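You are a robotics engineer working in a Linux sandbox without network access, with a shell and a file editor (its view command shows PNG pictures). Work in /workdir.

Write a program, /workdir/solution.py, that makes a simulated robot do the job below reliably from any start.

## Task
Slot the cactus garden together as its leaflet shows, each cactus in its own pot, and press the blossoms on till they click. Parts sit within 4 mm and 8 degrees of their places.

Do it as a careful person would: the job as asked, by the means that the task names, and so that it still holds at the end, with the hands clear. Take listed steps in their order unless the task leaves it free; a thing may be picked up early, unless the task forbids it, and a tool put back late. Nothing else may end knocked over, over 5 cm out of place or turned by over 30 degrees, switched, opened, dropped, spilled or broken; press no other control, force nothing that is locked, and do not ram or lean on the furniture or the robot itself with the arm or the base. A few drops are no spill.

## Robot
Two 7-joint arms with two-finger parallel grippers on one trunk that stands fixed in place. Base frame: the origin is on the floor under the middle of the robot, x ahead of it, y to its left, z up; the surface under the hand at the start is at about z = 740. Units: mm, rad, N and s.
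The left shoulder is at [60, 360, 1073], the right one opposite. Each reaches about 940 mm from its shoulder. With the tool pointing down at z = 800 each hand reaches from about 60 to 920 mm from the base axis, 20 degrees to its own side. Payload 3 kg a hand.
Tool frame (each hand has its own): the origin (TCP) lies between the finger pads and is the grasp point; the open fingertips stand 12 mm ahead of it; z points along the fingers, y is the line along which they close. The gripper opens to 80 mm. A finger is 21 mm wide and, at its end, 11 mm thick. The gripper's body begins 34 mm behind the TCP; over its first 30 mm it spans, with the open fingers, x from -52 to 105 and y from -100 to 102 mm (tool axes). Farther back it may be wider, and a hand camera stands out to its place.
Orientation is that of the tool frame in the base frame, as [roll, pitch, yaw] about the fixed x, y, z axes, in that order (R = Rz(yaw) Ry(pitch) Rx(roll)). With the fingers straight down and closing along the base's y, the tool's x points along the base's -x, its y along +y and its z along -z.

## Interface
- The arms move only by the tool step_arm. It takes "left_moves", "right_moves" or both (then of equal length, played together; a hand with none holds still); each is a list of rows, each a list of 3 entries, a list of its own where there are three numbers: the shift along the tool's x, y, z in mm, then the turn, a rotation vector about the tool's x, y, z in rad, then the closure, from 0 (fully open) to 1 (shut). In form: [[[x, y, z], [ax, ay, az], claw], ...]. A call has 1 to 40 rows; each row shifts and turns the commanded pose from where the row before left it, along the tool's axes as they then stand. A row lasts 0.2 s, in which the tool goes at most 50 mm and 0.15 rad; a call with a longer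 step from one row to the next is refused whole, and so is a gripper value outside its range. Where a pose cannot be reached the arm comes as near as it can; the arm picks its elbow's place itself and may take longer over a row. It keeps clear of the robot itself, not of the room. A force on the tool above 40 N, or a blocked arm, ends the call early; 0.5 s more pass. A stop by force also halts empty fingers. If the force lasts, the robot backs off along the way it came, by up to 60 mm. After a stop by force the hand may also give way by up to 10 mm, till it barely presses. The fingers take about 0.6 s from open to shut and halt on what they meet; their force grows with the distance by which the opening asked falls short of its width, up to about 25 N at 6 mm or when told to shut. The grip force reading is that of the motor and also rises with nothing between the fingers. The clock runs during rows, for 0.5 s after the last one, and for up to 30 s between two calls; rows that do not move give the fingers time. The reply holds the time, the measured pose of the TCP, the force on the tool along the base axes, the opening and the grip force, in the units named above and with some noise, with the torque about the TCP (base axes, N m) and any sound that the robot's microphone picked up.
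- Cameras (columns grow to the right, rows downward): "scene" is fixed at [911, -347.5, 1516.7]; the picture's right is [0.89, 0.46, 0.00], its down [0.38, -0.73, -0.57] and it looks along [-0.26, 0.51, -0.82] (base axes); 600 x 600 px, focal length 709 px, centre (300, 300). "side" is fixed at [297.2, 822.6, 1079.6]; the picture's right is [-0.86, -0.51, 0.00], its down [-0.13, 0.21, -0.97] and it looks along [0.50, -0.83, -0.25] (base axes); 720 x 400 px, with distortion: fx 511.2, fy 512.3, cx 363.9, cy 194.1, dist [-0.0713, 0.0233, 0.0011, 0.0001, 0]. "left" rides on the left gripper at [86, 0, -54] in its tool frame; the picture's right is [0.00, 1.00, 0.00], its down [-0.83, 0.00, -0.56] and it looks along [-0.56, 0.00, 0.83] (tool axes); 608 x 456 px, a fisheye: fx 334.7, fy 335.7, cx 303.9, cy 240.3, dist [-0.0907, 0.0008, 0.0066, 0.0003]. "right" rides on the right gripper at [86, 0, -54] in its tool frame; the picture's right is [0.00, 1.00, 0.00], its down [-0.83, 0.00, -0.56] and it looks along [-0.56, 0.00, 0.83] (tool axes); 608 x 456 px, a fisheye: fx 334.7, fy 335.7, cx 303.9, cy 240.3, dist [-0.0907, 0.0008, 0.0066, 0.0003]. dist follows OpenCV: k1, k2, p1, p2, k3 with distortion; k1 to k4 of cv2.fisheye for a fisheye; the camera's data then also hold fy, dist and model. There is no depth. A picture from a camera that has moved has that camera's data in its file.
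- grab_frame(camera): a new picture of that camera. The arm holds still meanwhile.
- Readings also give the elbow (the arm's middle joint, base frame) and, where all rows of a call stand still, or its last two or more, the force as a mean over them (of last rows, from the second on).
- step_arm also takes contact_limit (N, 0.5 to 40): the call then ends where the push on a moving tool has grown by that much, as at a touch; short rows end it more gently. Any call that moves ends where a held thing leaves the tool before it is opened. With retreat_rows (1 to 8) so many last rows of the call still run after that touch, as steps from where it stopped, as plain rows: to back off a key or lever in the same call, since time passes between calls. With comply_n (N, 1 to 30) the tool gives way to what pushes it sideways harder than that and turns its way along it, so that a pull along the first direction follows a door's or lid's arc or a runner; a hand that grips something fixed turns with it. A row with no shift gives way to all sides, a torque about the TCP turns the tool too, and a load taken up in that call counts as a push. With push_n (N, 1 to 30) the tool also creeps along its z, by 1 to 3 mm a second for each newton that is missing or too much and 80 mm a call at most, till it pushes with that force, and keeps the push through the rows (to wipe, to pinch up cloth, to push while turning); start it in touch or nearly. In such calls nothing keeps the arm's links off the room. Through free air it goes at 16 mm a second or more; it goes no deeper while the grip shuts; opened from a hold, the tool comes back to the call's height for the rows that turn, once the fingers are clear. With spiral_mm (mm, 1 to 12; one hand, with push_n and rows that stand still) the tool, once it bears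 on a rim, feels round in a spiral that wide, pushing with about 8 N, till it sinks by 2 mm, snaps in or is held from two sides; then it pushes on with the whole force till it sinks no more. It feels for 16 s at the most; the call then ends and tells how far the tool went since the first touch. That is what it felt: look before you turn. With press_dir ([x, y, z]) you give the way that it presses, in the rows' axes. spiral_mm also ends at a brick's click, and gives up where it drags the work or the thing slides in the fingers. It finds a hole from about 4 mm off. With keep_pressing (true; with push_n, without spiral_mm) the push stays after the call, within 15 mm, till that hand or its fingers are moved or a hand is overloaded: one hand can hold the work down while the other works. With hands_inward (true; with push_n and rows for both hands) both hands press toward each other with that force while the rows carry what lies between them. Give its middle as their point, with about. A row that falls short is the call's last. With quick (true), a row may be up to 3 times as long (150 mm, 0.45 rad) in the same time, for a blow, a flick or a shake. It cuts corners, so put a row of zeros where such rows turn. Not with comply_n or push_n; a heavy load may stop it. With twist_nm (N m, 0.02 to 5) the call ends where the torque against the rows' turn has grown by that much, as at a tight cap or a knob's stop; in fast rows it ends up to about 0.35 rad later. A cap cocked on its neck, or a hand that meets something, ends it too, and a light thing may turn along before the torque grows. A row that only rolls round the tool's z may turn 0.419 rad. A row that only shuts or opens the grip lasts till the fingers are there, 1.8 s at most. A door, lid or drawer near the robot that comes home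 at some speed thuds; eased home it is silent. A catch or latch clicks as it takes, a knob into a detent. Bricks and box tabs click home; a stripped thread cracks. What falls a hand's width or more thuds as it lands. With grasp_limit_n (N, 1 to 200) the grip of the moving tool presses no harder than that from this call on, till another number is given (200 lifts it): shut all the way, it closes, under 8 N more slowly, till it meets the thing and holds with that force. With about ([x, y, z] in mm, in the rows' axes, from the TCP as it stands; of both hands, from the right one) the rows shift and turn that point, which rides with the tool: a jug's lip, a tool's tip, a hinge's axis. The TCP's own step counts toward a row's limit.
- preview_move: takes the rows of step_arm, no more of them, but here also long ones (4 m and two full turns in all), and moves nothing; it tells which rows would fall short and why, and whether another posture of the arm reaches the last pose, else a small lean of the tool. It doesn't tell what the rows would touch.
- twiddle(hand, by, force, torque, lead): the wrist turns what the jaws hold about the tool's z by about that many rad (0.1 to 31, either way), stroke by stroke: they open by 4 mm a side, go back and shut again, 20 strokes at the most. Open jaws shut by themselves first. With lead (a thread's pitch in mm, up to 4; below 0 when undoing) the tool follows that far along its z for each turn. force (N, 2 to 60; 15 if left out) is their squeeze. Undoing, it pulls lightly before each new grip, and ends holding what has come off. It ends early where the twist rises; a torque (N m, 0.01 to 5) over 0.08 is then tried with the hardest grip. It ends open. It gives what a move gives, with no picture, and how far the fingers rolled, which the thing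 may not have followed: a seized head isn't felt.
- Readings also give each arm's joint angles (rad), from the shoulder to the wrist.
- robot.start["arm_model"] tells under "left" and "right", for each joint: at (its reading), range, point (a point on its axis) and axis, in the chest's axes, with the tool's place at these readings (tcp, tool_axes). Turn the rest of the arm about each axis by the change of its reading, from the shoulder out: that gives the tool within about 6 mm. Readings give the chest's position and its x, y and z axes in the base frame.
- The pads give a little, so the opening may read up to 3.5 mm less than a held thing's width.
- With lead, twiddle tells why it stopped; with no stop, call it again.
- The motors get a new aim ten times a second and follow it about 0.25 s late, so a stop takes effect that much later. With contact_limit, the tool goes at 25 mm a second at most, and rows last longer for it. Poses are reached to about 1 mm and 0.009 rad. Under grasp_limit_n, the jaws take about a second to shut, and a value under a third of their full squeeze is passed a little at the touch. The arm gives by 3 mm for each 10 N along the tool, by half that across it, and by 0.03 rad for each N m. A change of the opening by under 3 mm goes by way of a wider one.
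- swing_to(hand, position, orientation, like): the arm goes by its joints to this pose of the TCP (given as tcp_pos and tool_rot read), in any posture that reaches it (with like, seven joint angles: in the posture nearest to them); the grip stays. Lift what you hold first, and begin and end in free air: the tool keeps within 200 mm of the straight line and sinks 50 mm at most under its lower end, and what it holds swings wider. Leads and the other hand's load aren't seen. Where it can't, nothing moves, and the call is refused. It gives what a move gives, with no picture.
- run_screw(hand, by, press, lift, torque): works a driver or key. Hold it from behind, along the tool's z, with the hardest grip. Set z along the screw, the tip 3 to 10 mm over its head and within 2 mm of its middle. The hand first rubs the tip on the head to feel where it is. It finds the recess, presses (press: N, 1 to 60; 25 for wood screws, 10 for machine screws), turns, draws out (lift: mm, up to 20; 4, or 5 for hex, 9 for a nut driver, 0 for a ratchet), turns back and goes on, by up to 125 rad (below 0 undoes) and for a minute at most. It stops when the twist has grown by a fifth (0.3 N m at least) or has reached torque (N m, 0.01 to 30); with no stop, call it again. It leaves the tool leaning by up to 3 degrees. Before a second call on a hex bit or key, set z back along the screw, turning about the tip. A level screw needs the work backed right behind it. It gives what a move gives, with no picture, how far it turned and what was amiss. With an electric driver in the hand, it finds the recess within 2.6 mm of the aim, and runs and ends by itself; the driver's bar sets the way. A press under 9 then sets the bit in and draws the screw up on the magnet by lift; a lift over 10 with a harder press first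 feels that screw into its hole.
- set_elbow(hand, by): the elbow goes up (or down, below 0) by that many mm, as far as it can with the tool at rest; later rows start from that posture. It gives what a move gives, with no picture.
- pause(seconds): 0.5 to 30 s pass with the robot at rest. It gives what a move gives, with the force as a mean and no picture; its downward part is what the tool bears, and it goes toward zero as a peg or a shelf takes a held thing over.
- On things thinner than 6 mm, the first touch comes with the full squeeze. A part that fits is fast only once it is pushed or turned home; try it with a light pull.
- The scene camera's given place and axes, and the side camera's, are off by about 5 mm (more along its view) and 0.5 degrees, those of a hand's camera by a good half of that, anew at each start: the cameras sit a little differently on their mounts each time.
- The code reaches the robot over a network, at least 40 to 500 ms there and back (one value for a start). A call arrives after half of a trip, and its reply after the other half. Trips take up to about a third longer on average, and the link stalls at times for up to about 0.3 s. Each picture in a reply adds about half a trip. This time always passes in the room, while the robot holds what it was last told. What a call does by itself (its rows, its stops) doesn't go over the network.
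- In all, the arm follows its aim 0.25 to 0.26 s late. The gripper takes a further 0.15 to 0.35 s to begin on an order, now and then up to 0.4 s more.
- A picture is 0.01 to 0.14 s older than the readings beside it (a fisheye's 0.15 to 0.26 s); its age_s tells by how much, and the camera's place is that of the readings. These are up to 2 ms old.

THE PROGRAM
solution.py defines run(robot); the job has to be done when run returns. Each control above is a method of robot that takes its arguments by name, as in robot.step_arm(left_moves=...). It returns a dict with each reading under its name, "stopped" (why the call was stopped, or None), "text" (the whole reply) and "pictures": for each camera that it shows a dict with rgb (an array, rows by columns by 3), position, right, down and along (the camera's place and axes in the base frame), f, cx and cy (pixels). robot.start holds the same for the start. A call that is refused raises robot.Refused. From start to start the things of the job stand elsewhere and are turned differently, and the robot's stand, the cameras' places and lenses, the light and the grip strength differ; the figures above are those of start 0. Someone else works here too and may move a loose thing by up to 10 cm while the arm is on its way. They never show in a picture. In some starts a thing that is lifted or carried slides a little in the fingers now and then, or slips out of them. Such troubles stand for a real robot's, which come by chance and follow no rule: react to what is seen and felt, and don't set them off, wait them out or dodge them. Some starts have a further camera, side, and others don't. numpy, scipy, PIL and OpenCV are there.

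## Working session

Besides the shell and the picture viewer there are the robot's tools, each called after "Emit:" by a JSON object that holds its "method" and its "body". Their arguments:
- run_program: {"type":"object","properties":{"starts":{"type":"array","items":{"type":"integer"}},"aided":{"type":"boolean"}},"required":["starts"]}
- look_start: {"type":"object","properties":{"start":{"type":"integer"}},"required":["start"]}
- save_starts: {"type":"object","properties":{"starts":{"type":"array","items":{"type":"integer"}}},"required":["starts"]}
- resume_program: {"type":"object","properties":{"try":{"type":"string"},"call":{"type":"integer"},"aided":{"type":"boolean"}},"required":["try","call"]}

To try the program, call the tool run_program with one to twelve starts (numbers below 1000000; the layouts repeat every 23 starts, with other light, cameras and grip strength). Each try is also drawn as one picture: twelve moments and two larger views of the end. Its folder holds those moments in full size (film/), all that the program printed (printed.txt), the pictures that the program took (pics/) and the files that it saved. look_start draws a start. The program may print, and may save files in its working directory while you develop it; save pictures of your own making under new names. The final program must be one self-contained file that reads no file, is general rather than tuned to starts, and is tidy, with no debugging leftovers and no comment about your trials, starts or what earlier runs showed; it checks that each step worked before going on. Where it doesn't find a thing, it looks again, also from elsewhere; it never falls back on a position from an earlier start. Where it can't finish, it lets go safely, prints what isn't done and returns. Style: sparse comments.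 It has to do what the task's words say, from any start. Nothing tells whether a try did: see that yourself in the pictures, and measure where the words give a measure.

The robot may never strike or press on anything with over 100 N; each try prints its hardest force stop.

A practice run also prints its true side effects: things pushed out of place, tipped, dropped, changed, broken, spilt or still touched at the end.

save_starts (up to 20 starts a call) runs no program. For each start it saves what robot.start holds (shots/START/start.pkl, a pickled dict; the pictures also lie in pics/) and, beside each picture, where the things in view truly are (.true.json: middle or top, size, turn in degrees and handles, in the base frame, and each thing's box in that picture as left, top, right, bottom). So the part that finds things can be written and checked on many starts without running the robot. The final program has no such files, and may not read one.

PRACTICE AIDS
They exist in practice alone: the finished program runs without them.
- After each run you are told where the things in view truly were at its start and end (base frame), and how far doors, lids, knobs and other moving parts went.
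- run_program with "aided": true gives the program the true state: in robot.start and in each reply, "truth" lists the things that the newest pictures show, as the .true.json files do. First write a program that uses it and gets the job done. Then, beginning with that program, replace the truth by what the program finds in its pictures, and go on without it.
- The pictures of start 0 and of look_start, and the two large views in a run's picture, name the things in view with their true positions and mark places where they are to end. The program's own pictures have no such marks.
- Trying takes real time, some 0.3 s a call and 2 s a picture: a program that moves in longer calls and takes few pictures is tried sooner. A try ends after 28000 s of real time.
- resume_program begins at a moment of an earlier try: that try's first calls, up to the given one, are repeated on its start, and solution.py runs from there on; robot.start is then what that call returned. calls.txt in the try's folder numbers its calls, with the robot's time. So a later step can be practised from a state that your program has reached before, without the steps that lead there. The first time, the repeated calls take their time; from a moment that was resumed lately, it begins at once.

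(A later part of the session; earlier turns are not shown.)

View /workdir/runs/044_start148/film.png

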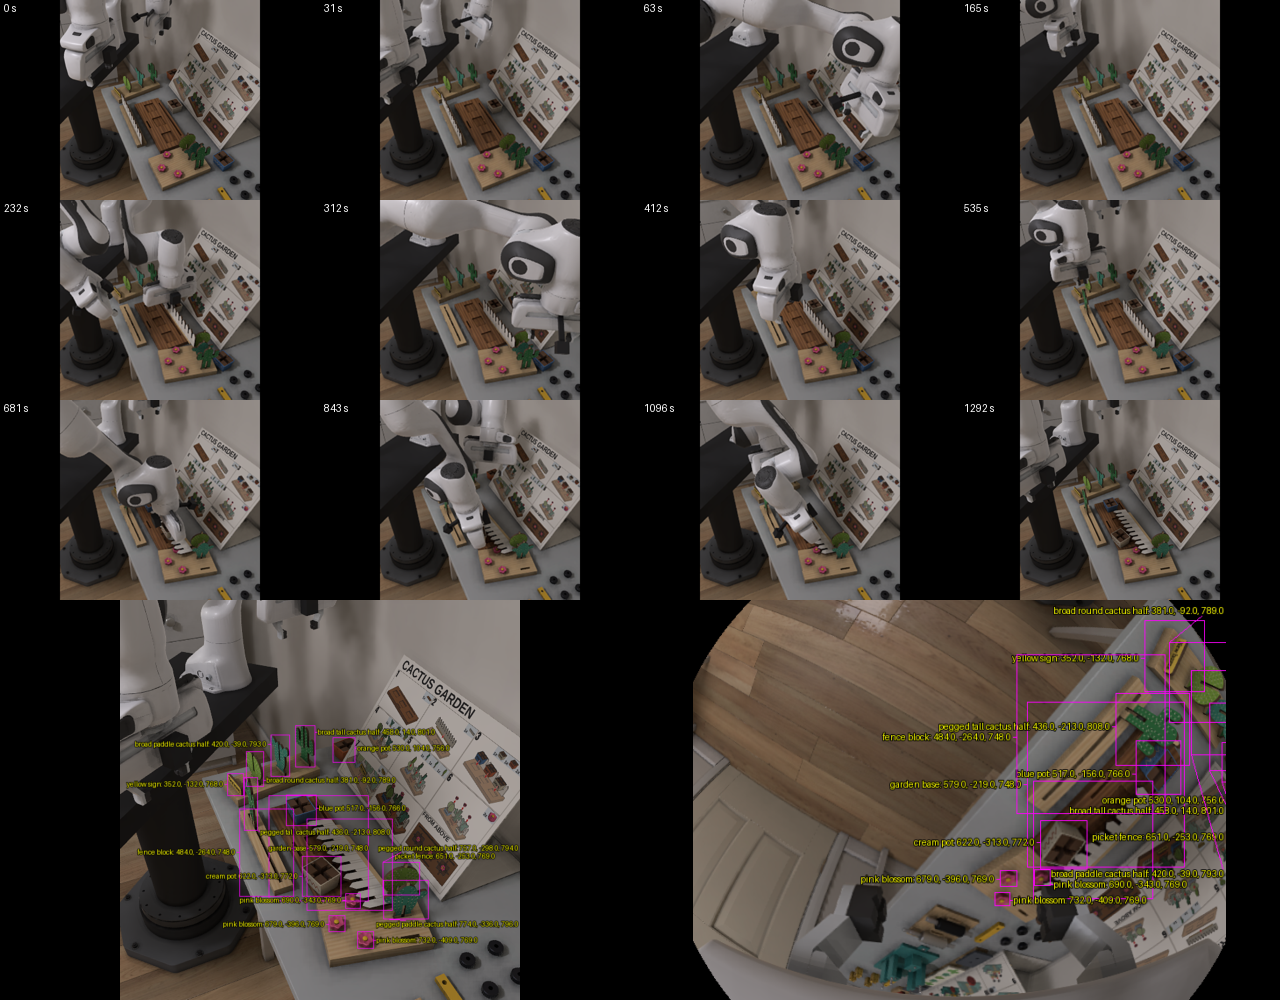

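View /workdir/runs/044_start149/film.png

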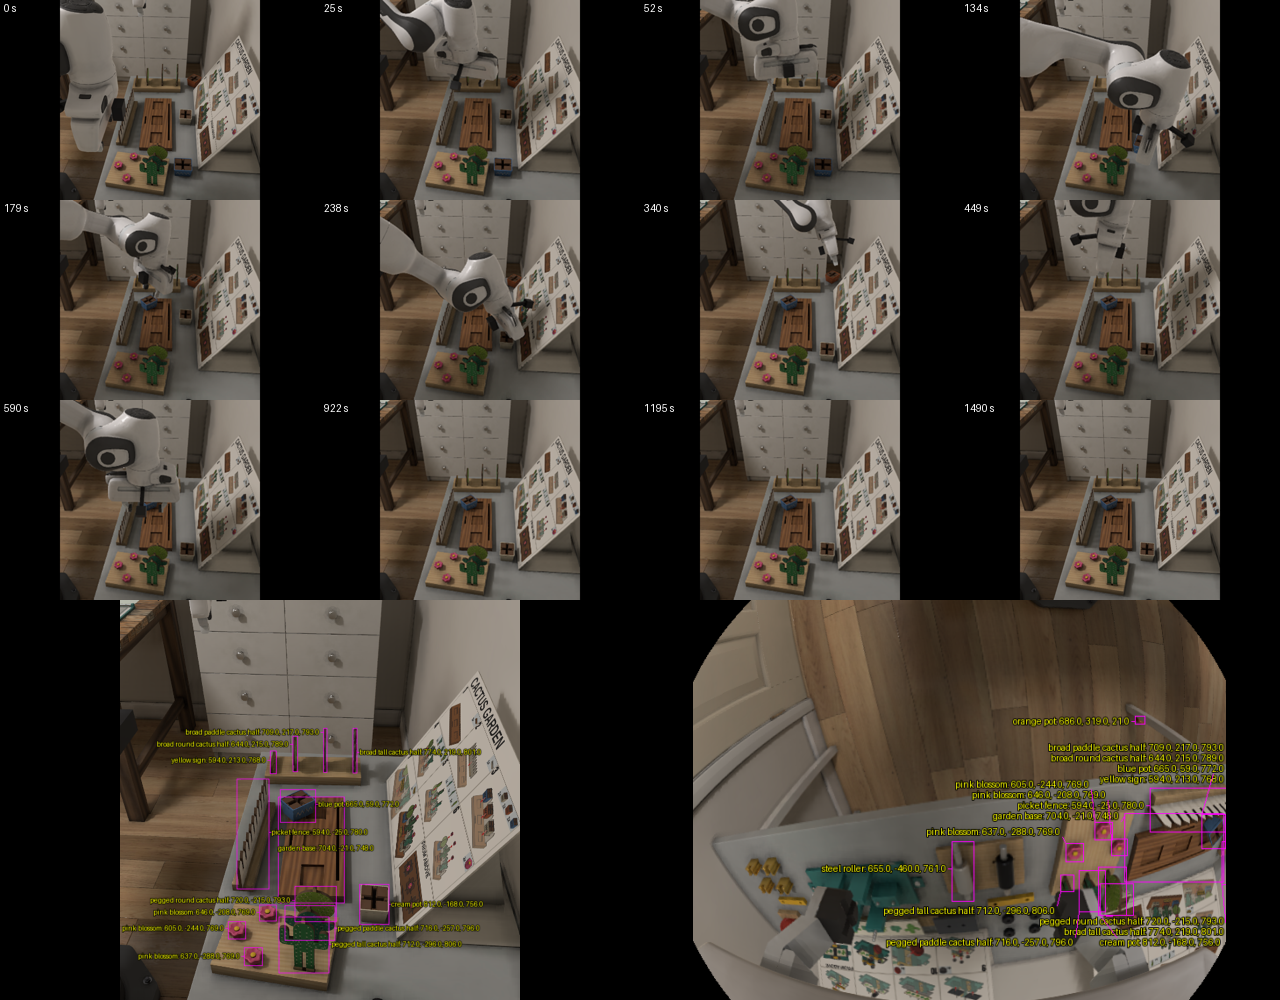

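```bash
cd /workdir; for s in 148 149; do echo == $s; awk '{c=$4; sub("step_arm","s",c); sub("swing_to","w",c); sub("grab_frame","G",c); sub("pause","P",c); sub("preview_move","v",c); if (c=="G"||c=="P") printf "%s%s@%d ", c,$1,$2; else printf "%s",c; if (c!="G"&&c!="P") printf ""} END {print ""}' runs/044_start$s/calls.txt | cut -c1-2600; ls runs/044_start$s/pics/*.png | xargs -n1 basename | sed 's/.png//; s/_left/L/; s/_right/R/' | tr '\n' ' '; echo; done
```

```text
== 148
wwG3@5 wG5@7 wG7@10 wwwG11@23 wwG14@32 wG16@39 wwG19@48 wG21@50 wG23@54 wG25@56 wG27@60 wG29@62 wG31@66 wwG34@100 wG36@103 wG38@106 P39@137 P40@164 P41@169 P42@172 P43@192 P44@196 P45@198 wswG49@207 swG52@213 sssssswwG61@231 G62@231 ssG65@239 G66@239 ssvsssG73@251 G74@251 P75@271 wswG79@302 sssswG85@312 wG87@314 wG89@317 swG92@334 sssswG98@343 wG100@346 wG102@348 swG105@358 sssswG111@367 wG113@370 wG115@372 P116@390 P117@412 P118@426 P119@434 P120@440 swG123@446 swG126@452 sssssswwwwG137@479 G138@479 ssswwG144@491 G145@491 ssG148@498 G149@498 ssvsssG156@508 G157@509 P158@511 wswwG163@543 swwG167@549 sssssssswG177@583 swwG181@589 ssssssG188@599 wwwwG193@615 G194@615 ssG197@625 G198@625 ssvssssG206@637 G207@637 P208@640 wswG212@652 swG215@658 ssssssG222@668 wwwwG227@684 G228@684 sssswwG235@701 G236@701 sssswwwwwG246@731 ssG249@737 ssvsssG256@745 G257@745 wswwG262@760 swwG266@767 ssssssG273@778 wwG276@788 G277@788 sssswwG284@809 G285@809 sssswwG292@833 G293@833 ssG296@844 G297@844 ssvsssG304@853 G305@853 wswG309@869 swwG313@879 ssssssG320@889 wwG323@903 G324@903 sssswwG331@928 G332@928 sssswwG339@956 G340@956 sssswwwwG349@987 G350@988 ssG353@998 G354@998 ssvsssG361@1007 G362@1008 wswwG367@1031 swwG371@1041 ssssssG378@1052 wwG381@1071 G382@1071 sssswwG389@1098 G390@1098 sssswwwwwwwwvswG406@1145 G407@1145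 sssswwwwG416@1178 G417@1178 ssG420@1189 G421@1189 ssvsssG428@1198 G429@1199 wswwG434@1223 swwG438@1232 ssssssG445@1244 wwG448@1265 G449@1265 swwssssw
000L 000R 000_scene 000_side 004L 006L 009L 015L 019L 022L 026R 029R 031R 034R 036R 039R 041R 045R 048R 050R 065L 068L 079L 080R 083L 084R 092L 093R 100R 107R 109R 111R 115R 121R 123R 126R 129R 136R 138R 140R 151R 154R 166R 167L 174R 175L 178R 179L 186L 187R 194R 198R 209R 213R 220R 226R 227L 230R 231L 239L 240R 246R 249R 256R 262R 263L 270R 271L 287R 290R 297L 298R 304R 308R 315R 318R 319L 327R 328L 335R 336L 340R 341L 348L 349R 353R 357R 365R 368R 369L 376R 377L 385R 386L 396R 397L 400R 401L 408L 409R 414R 419R 426R 429R 430L 438R 439L 460R 461L 471R 472L 475R 476L 483L 484R 490R 494R 501R 505R 506L 
== 149
wwG3@6 wG5@8 wG7@12 wG9@16 wG11@18 wG13@21 wG15@25 wwG18@32 wG20@34 wG22@39 wG24@42 wG26@45 wG28@48 wG30@52 P31@83 swG34@105 swwwG39@117 ssssssG46@128 wwwwG51@141 G52@141 ssG55@148 G56@148 ssvsssG63@158 G64@158 P65@162 wswwG70@188 swG73@194 ssssG78@210 swG81@224 swG84@234 ssssG89@247 P90@250 wswG94@291 swG97@296 ssssG102@308 swG105@342 swG108@346 ssssG113@359 sssswG119@369 wG121@371 wG123@374 wG125@384 wG127@388 wG129@392 wG131@395 swG134@434 sssswwG141@446 wG143@449 wG145@451 wG147@463 wG149@466 wG151@470 wG153@473 wG155@499 wG157@502 wG159@505 wG161@516 wG163@520 wG165@523 swG168@558 swG171@563 sssswG177@573 wG179@576 wG181@579 wG183@590 wG185@593 wG187@596 wG189@599 wG191@627 wG193@630 wG195@633 wG197@644 wG199@648 wG201@651 wG203@654 wwG206@684 wG208@687 wG210@690 wwG213@703 wG215@707 wG217@710 wG219@713 wG221@741 wG223@744 wG225@747 wG227@759 wG229@762 wG231@766 wG233@769 swG236@805 ssssswG243@848 sssswG249@858 wG251@861 wG253@863 wG255@878 wG257@881 wG259@885 wG261@888 wswG265@927 sssswwG272@939 wG274@942 wG276@945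 wG278@958 wG280@962 wG282@965 wG284@968 wG286@997 wG288@1000 wG290@1003 wG292@1017 wG294@1020 wG296@1024 wG298@1027 swG301@1064 sssswG307@1071 wG309@1074 wG311@1076 wG313@1089 wG315@1093 wG317@1096 wG319@1099 wG321@1131 wG323@1134 wG325@1137 wG327@1151 wG329@1154 wG331@1158 wG333@1161 wswG337@1202 swG340@1209 sssswwG347@1221 wG349@1224 wG351@1227 wG353@1238 wG355@1241 wG357@1246 wG359@1249 swG362@1287 sssswG368@1294 wG370@1297 wG372@1300 wG374@1312 wG376@1315 wG378@1319 wG380@1322 wG382@1348 wG384@1351 wG386@1353 wG388@1367 wG390@1370 wG392@1373 wG394@1377 swG397@1411 swG400@1415 sssswG406@1424 wG408@1427 wG410@1429 wG412@1441 wG414@1445 wG416@1448 wG418@1452 swG421@1486 w
000L 000R 000_scene 000_side 004L 006L 009L 011L 014L 016L 019L 023R 025R 028R 030R 033R 035R 038R 044R 051R 059R 066R 067L 070R 072L 080L 081R 088R 092R 098R 102R 105R 111R 118L 121L 127L 131L 134L 140L 146L 148L 150L 153L 155L 157L 159L 163L 170R 173R 175R 177R 179R 181R 184R 187R 189R 191R 193R 195R 197R 201R 204R 210R 212R 214R 217R 219R 221R 223R 226R 228R 230R 232R 234R 236R 238R 242L 244L 246L 249R 251R 253R 255R 258R 260R 262R 264R 266R 268R 270R 274R 282R 288R 290R 292R 294R 296R 298R 300R 305L 312R 314R 316R 318R 320R 322R 324R 327R 329R 331R 333R 335R 337R 339R 343R 349R 351R 353R 355R 357R 359R 361R 364R 366R 368R 370R 372R 374R 376R 381L 384L 391R 393R 395R 397R 399R 401R 403R 407R 413R 415R 417R 419R 421R 423R 425R 428R 430R 432R 434R 436R 438R 440R 443R 446R 453R 455R 457R 459R 461R 463R 465R 468R 
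```

```bash
cd /workdir && cat > /tmp/m.py <<'E'
import sys, cv2, numpy as np
run,out=sys.argv[1:3]; ims=[]
for f in sys.argv[3:]:
    n=f[:-1]+('_left' if f[-1]=='L' else '_right')
    im=cv2.imread(f'/workdir/runs/{run}/pics/{n}.png'); im=np.clip(im*1.4,0,255).astype(np.uint8); im=cv2.resize(im,None,fx=0.72,fy=0.72,interpolation=cv2.INTER_AREA); cv2.putText(im,f,(5,20),0,0.6,(0,255,255),2); ims.append(im)
while len(ims)%4: ims.append(ims[0]*0)
cv2.imwrite(out,np.vstack([np.hstack(ims[i:i+4]) for i in range(0,len(ims),4)]))
E
python3 /tmp/m.py 044_start148 v/a.png 186L 187R 194R 198R 209R 213R 220R 226R 227L 230R 239L 240R 246R 249R 256R 262R; python3 /tmp/m.py 044_start149 v/b.png 118L 121L 127L 131L 134L 140L 146L 148L; grep -n "^1[5-9][0-9] " runs/044_start148/calls.txt | tr '\n' ' ' | cut -c1-1500
```

```text
150:150 501.3 s step_arm 151:151 502.3 s step_arm 152:152 502.4 s preview_move 153:153 505.6 s step_arm 154:154 506.8 s step_arm 155:155 508.8 s step_arm 156:156 508.9 s grab_frame 157:157 509.1 s grab_frame 158:158 511.6 s pause 159:159 535.3 s swing_to 160:160 536.7 s step_arm 161:161 542.5 s swing_to 162:162 543.4 s swing_to 163:163 543.5 s grab_frame 164:164 545.0 s step_arm 165:165 548.2 s swing_to 166:166 549.1 s swing_to 167:167 549.2 s grab_frame 168:168 551.5 s step_arm 169:169 553.0 s step_arm 170:170 554.2 s step_arm 171:171 555.0 s step_arm 172:172 556.2 s step_arm 173:173 558.7 s step_arm 174:174 559.9 s step_arm 175:175 579.3 s step_arm 176:176 583.3 s swing_to 177:177 583.4 s grab_frame 178:178 585.0 s step_arm 179:179 588.1 s swing_to 180:180 589.0 s swing_to 181:181 589.1 s grab_frame 182:182 591.3 s step_arm 183:183 593.3 s step_arm 184:184 594.2 s step_arm 185:185 595.9 s step_arm 186:186 597.5 s step_arm 187:187 598.9 s step_arm 188:188 599.0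 s grab_frame 189:189 605.3 s swing_to 190:190 608.4 s swing_to 191:191 610.4 s swing_to 192:192 615.1 s swing_to 193:193 615.1 s grab_frame 194:194 615.3 s grab_frame 195:195 624.5 s step_arm 196:196 625.5 s step_arm 197:197 625.6 s grab_frame 198:198 625.8 s grab_frame 199:199 628.9 s step_arm 
```

View /workdir/v/a.png

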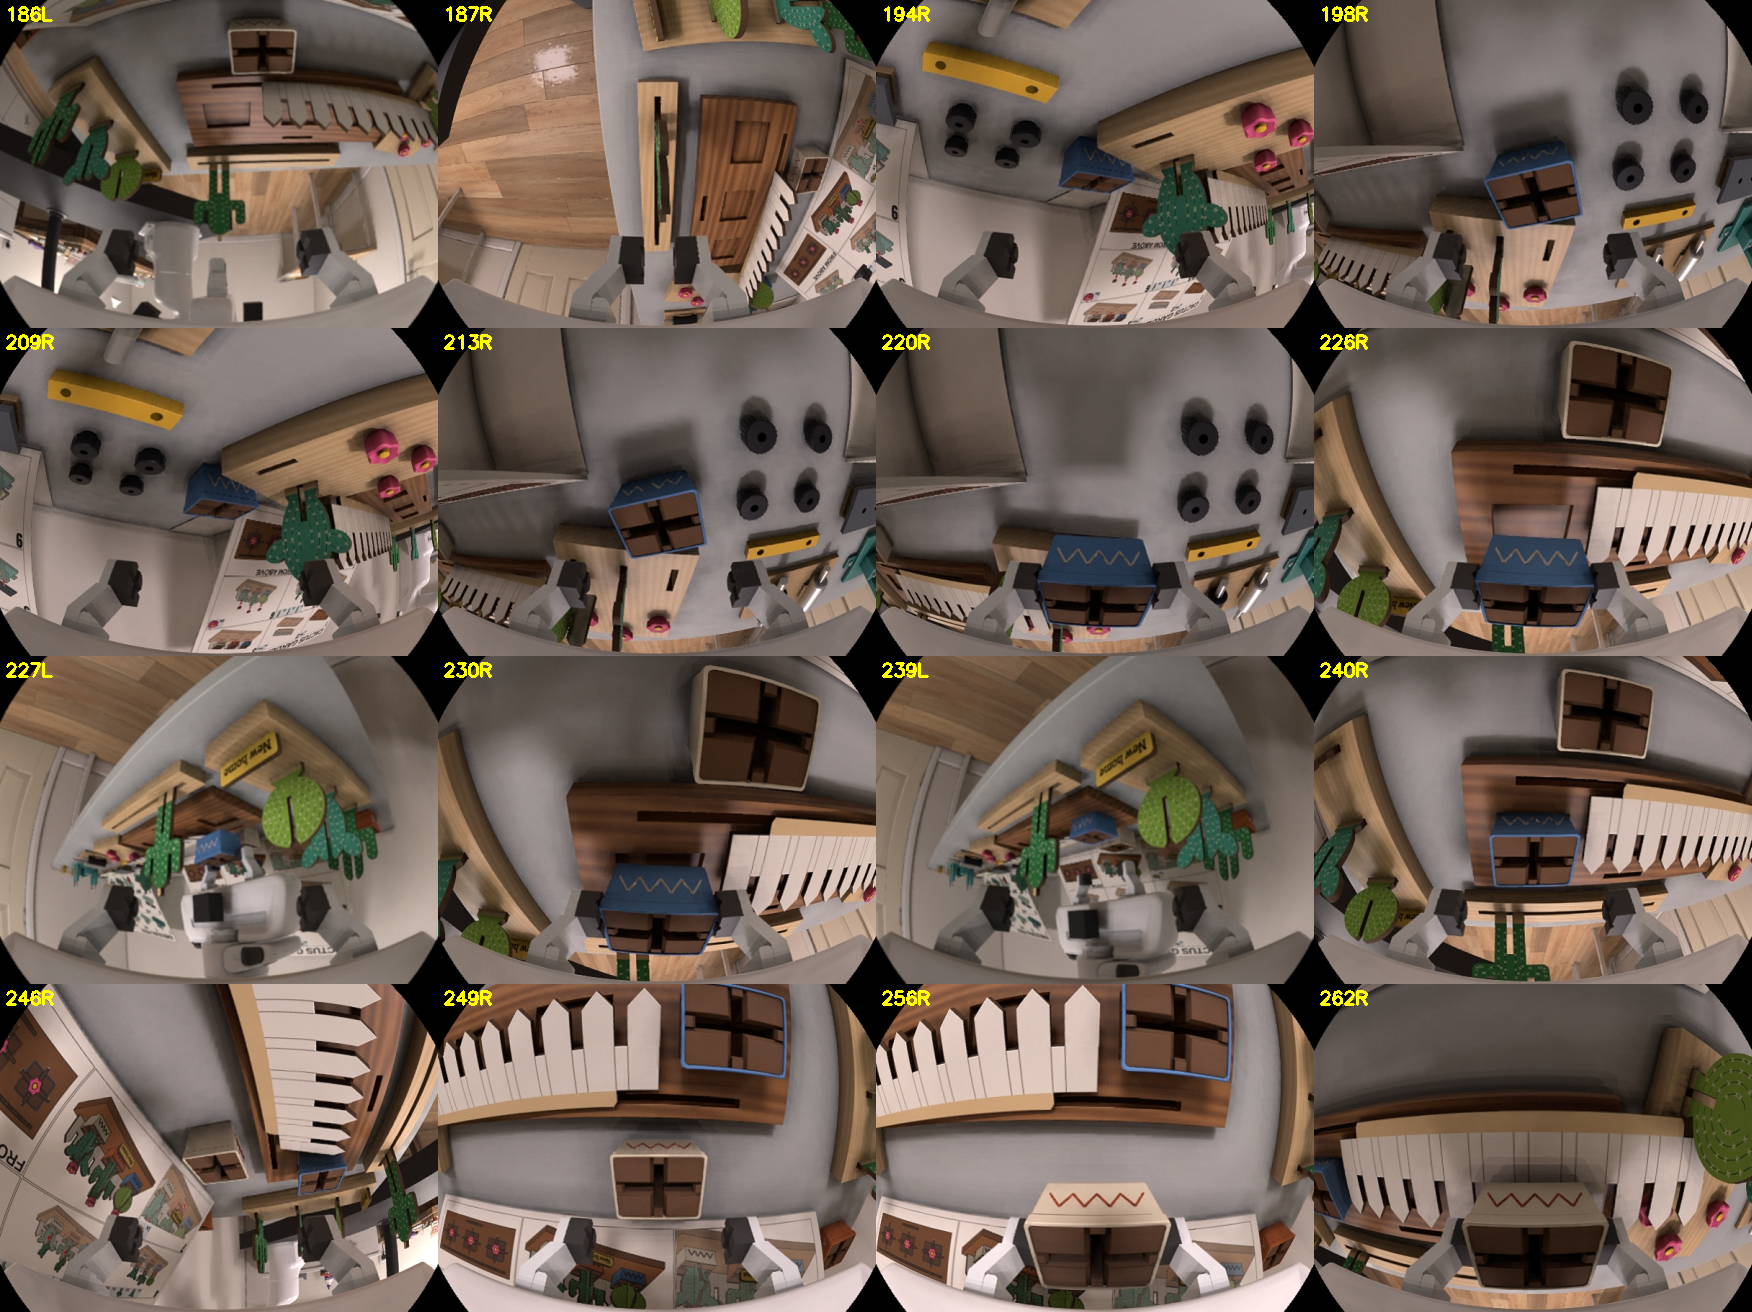

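View /workdir/v/b.png

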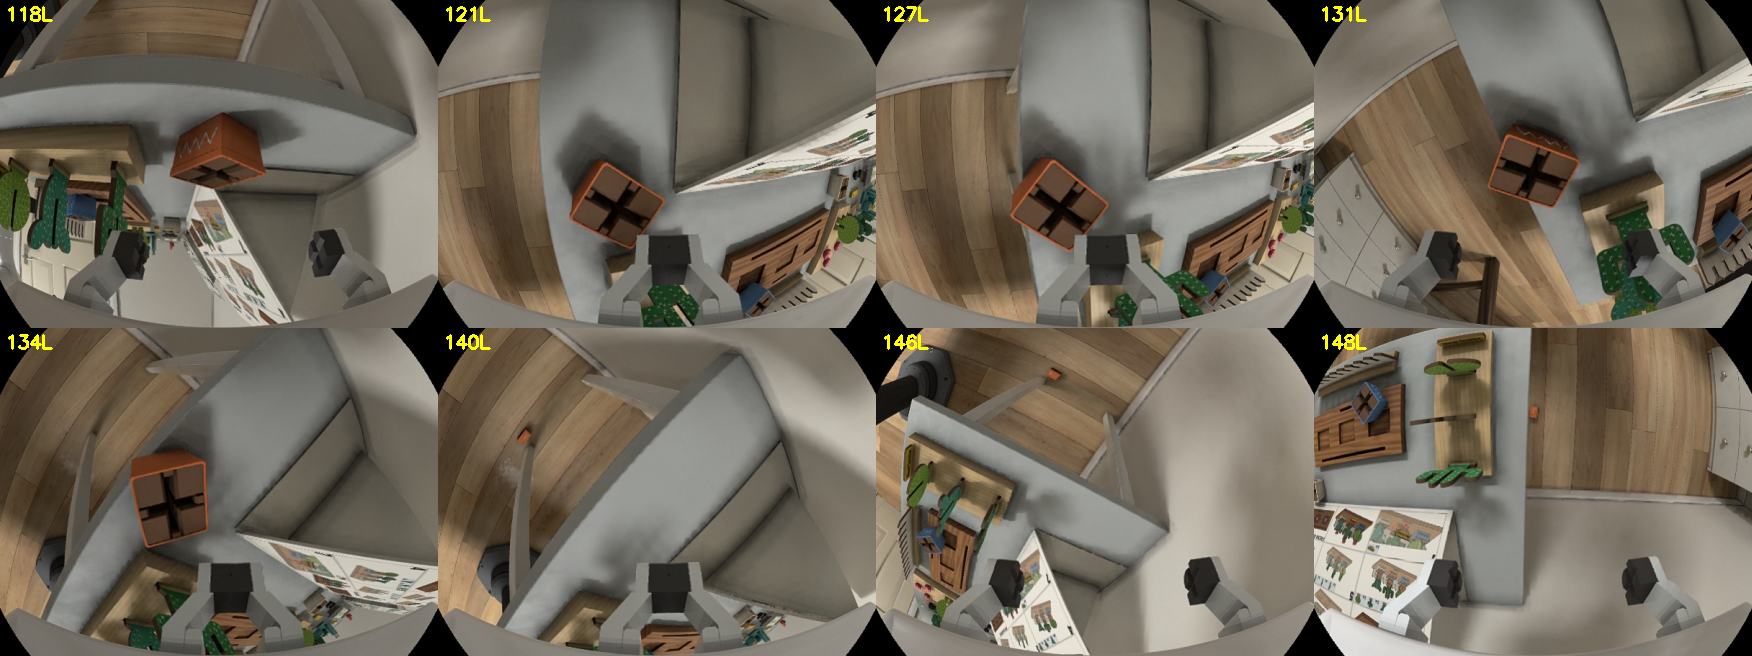

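```bash
cd /workdir && python3 /tmp/m.py 044_start148 v/a.png 050R 065L 068L 079L 080R 083L 084R 092L 093R 100R 107R 109R 115R 121R 129R 136R
```

```text
(no output)
```

View /workdir/v/a.png

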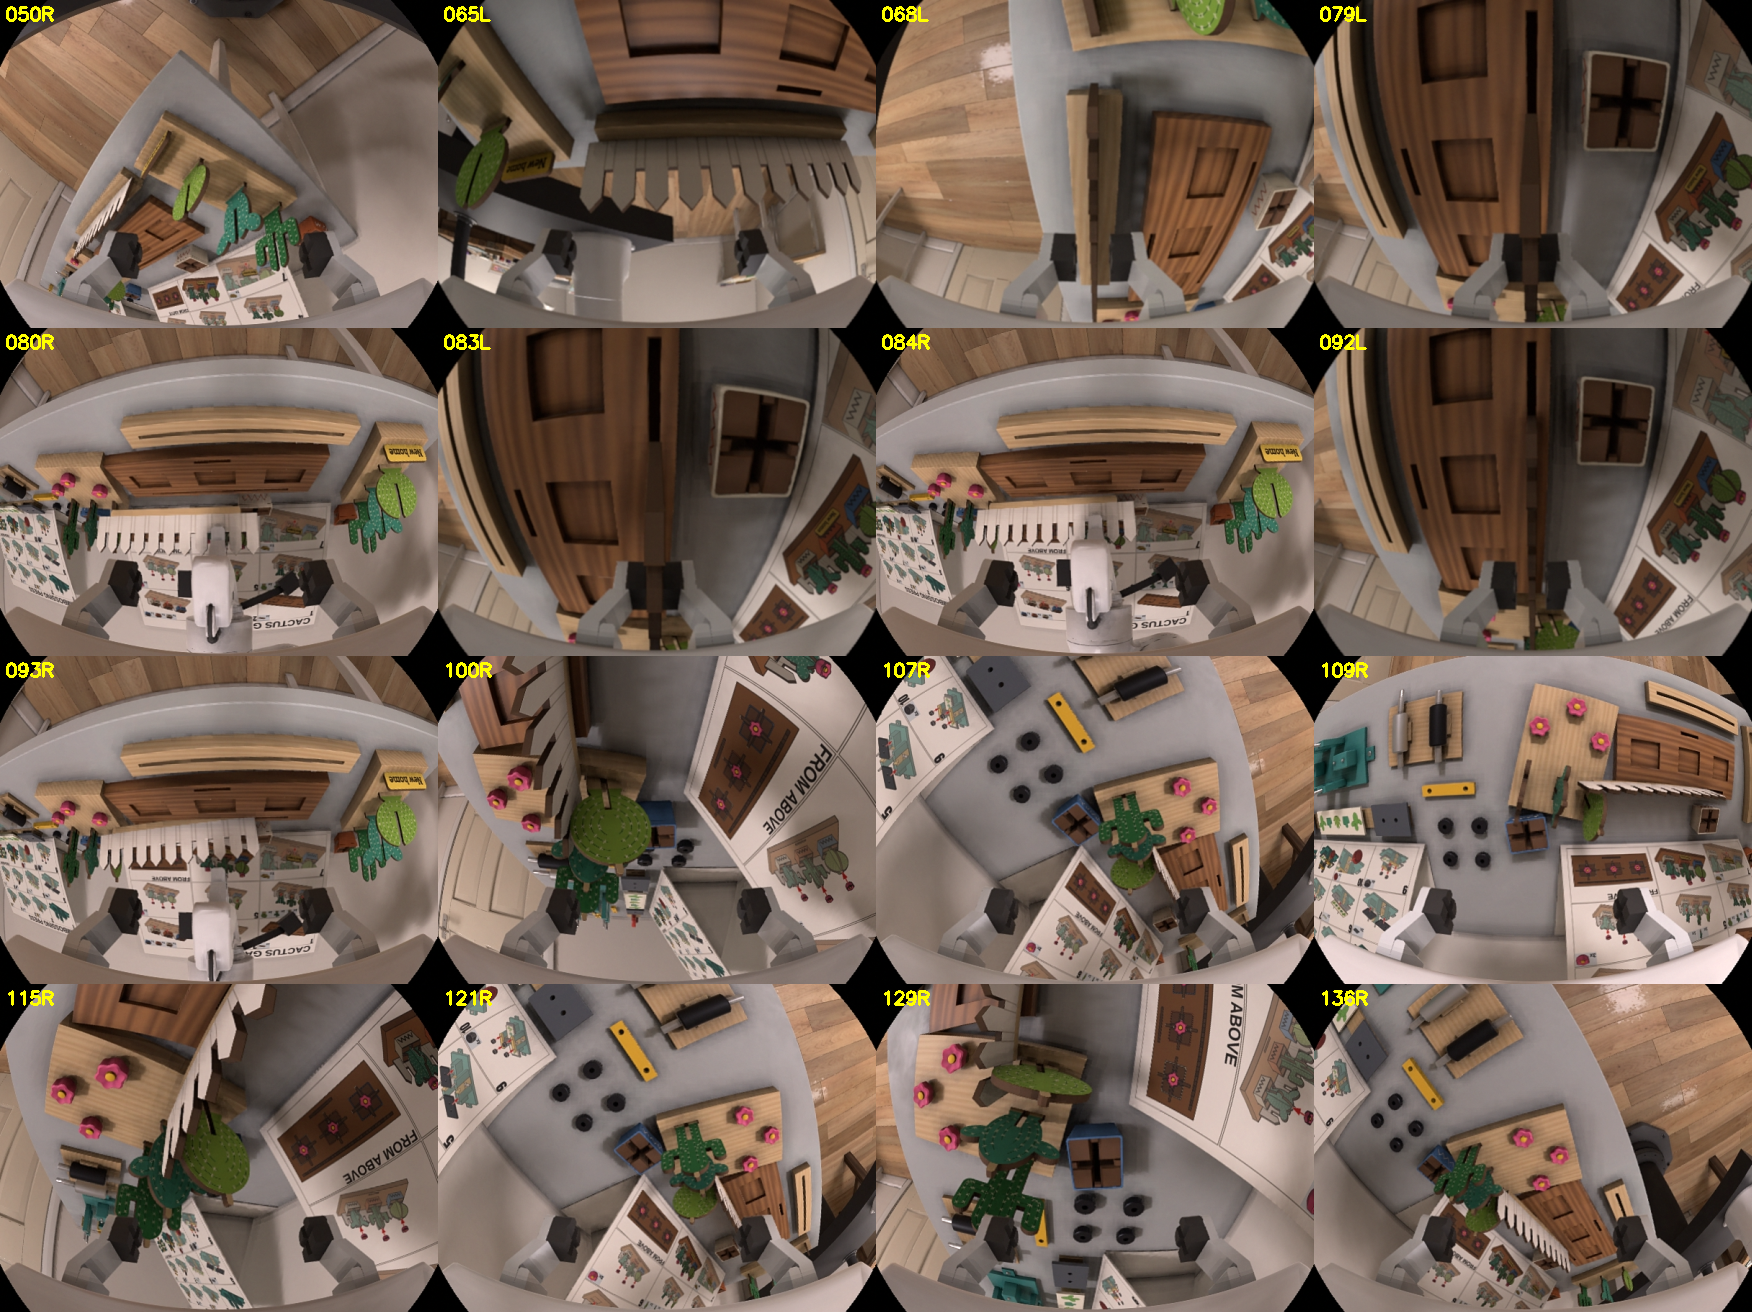

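Emit:
{"method": "save_starts", "body": {"starts": [148,149]}}

```text
shots/148: start.pkl, pics/000_scene.true.json, pics/000_right.true.json, pics/000_left.true.json, pics/000_side.true.json
shots/149: start.pkl, pics/000_scene.true.json, pics/000_right.true.json, pics/000_left.true.json, pics/000_side.true.json
```

```bash
cd /workdir && sed -n '/^def agreement/,$p' src/c_vision.py; sed -n '/^class Picture/,/def project/p' src/c_vision.py; grep -n "def block_shape" -A14 src/b_shapes.py; cat runs/044_start148/pics/004_left.json | cut -c1-700; grep -n "def camera_pose" -A8 src/*.py
```

```text
def agreement(pictures, things, scene, unseen=0.0):
    """The share of the things' visible edges that the pictures bear out."""
    seen = sightings(pictures, things, scene, 2)
    borne_out = sum(s.weight @ s.match(np.zeros(s.count), 1.0)[1] for s in seen)
    return (borne_out + 5 * unseen) / (sum(s.weight.sum() for s in seen) + 5)


def colour_shown(pictures, thing, scene):
    """How much of the thing's own colour the pictures show where it would be in view."""
    skin, shown = thing.shape.skin, 0
    skin = skin[(skin[:, 7] > 0) & (skin[:, 6] == COLOUR.get(thing.shape.colour))]
    points, normals = act(thing.pose, skin[:, :3]), skin[:, 3:6] @ thing.pose[:3, :3].T
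    for picture in pictures if len(skin) else ():
        eye = picture.pose[:3, 3]
        uv, seen = picture.project(act(inv(picture.pose), points))
        facing = np.sqrt((unit(eye - points) * normals).sum(1).clip(0))
        seen &= ~hidden(eye, points, picture.hands, scene, thing)
        shown += (seen * facing * (sample(picture.likeness(int(skin[0, 6])), uv[None]) / 255 - 0.15)).mean()
    return max(shown, 0)


def line_up(pictures, things, scene, link, wide, leaps=()):
    """Fits the link near its prior and, if that fits clearly better, after a leap or up to twice wide from there."""
    pose, mean, results = link.pose, link.mean, []
    for leap in [None, np.eye(4), *leaps]:
        link.pose, link.mean = pose, mean
        if leap is not None:
            link.pose = leap @ pose
            align(pictures, things, scene, link, wide, 30)
            link.set(link.pose)
        align(pictures, things, scene, link, link.sigma * 0.7)
        refine(pictures, things, scene, [link], (4, 2))
        colour = np.sqrt(0.02 + sum(colour_shown(pictures, thing, scene) for thing in things))
        results.append((agreement(pictures, things, scene) * colour * (0.8 if results else 1), link.pose, link.mean))
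    _, link.pose, link.mean = best_first(results)[0]
    if link.pose is not results[0][1]: log("  wide", things[0].name, np.array([r[0] for r in results]) / results[0][0], between(pose, link.pose) * DEG)


class Picture:
    FINE = 64  # steps to a grey level

    def __init__(self, data, chain, white, hands):
        self.chain, self.hands, self.data, self.cast = chain, hands, data, white[0].astype(np.float32)
        rgb = cv2.GaussianBlur(data["rgb"].astype(np.float32), (0, 0), 0.6)
        self.rgb = np.rint(rgb * self.FINE).astype(np.uint16)
        self.light = np.log((rgb.max(2) + rgb.mean(2) + 2) / (2 * np.float32(white[1])))
        self.maps, self.blanks = {}, []

    @property
    def pose(self):
        return compose(self.chain)

    def without(self, things):
        """A copy in which the things have lost their colour."""
        blank = copy.copy(self)
        views = [self.project(act(inv(self.pose) @ thing.pose, thing.shape.hull)) for thing in things]
        blank.maps, blank.blanks = {}, [cv2.convexHull(uv[seen].astype(np.int32)) for uv, seen in views if seen.any()]
        return blank

    def likeness(self, colour):
        """How much each pixel is like the colour, from 0 to 255."""
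        if colour not in self.maps:
            red, blue, dim, bright = list(COLOURS.values())[colour]
            logs = np.log(self.rgb / np.float32(self.FINE) + 4)
            chroma = np.ascontiguousarray(logs[..., ::2] - logs[..., 1:2] - self.cast)
            for outline in self.blanks:
                cv2.fillConvexPoly(chroma, outline, (0, 0))
            centre = np.float32([red, blue])
            size = np.linalg.norm(centre)
            off = chroma - centre
            along = off @ unit(centre)
            across = (off ** 2).sum(2) - along ** 2
            along = np.where(along > 0, along / (0.06 + 0.5 * size), along / (0.05 + 0.25 * size))
            beyond = np.maximum(0, np.maximum(np.log(dim) - self.light, self.light - np.log(bright)))
            cost = along ** 2 + across / (0.05 + 0.13 * size) ** 2 + (beyond / 0.15) ** 2
            self.maps[colour] = np.rint(255 * np.exp(-cost / 2)).astype(np.uint8)
        return self.maps[colour]

    def project(self, points):
163:def block_shape(dx, dy, h, colour="pine"):
164-    s = Shape([[(-dx / 2, -dy / 2, 0), (dx / 2, dy / 2, h)]], 4.0)
165-    s.rim(rectangle(dx, dy, h - BEVEL), Z, colour, colour)
166-    s.paint(border(rectangle(dx - 12, dy - 12, h), 22), Z, colour)
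167-    s.paint(border(rectangle(dx + 26, dy + 26, h), 28), Z, colour, -0.8)
168-    return s
169-
170-
171-def board_shape():
172-    s, h = block_shape(*BOARD, "board"), BOARD[2] - BEVEL
173-    holes = [rectangle(40.7, 50.4, h, 0, y) for y in POCKETS.values()]
174-    for hole in holes + [rectangle(5.8, 201, h, SLOT_OFFSET), rectangle(5.8, 41, h, -SLOT_OFFSET)]:
175-        s.rim(hole[::-1], Z, "board", "hole")
176-    return s
177-
{"position": [412.4, -126.5, 971.9], "right": [0.4169, 0.9089, 0.0002], "down": [0.7454, -0.342, 0.5722], "along": [0.5201, -0.2384, -0.8201], "f": 334.7, "cx": 303.9, "cy": 240.3, "fy": 335.7, "dist": [-0.0907, 0.0008, 0.0066, 0.0003], "model": "fisheye", "age_s": 0.196}
src/d_arm.py:22:def camera_pose(data):
src/d_arm.py-23-    T = shift(*data["position"])
src/d_arm.py-24-    T[:3, :3] = Rotation.from_matrix(np.column_stack([data["right"], data["down"], data["along"]])).as_matrix()
src/d_arm.py-25-    return T
src/d_arm.py-26-
src/d_arm.py-27-
src/d_arm.py-28-def distance_to_boxes(points, boxes):
src/d_arm.py-29-    if not len(points):
src/d_arm.py-30-        return 100.0
```

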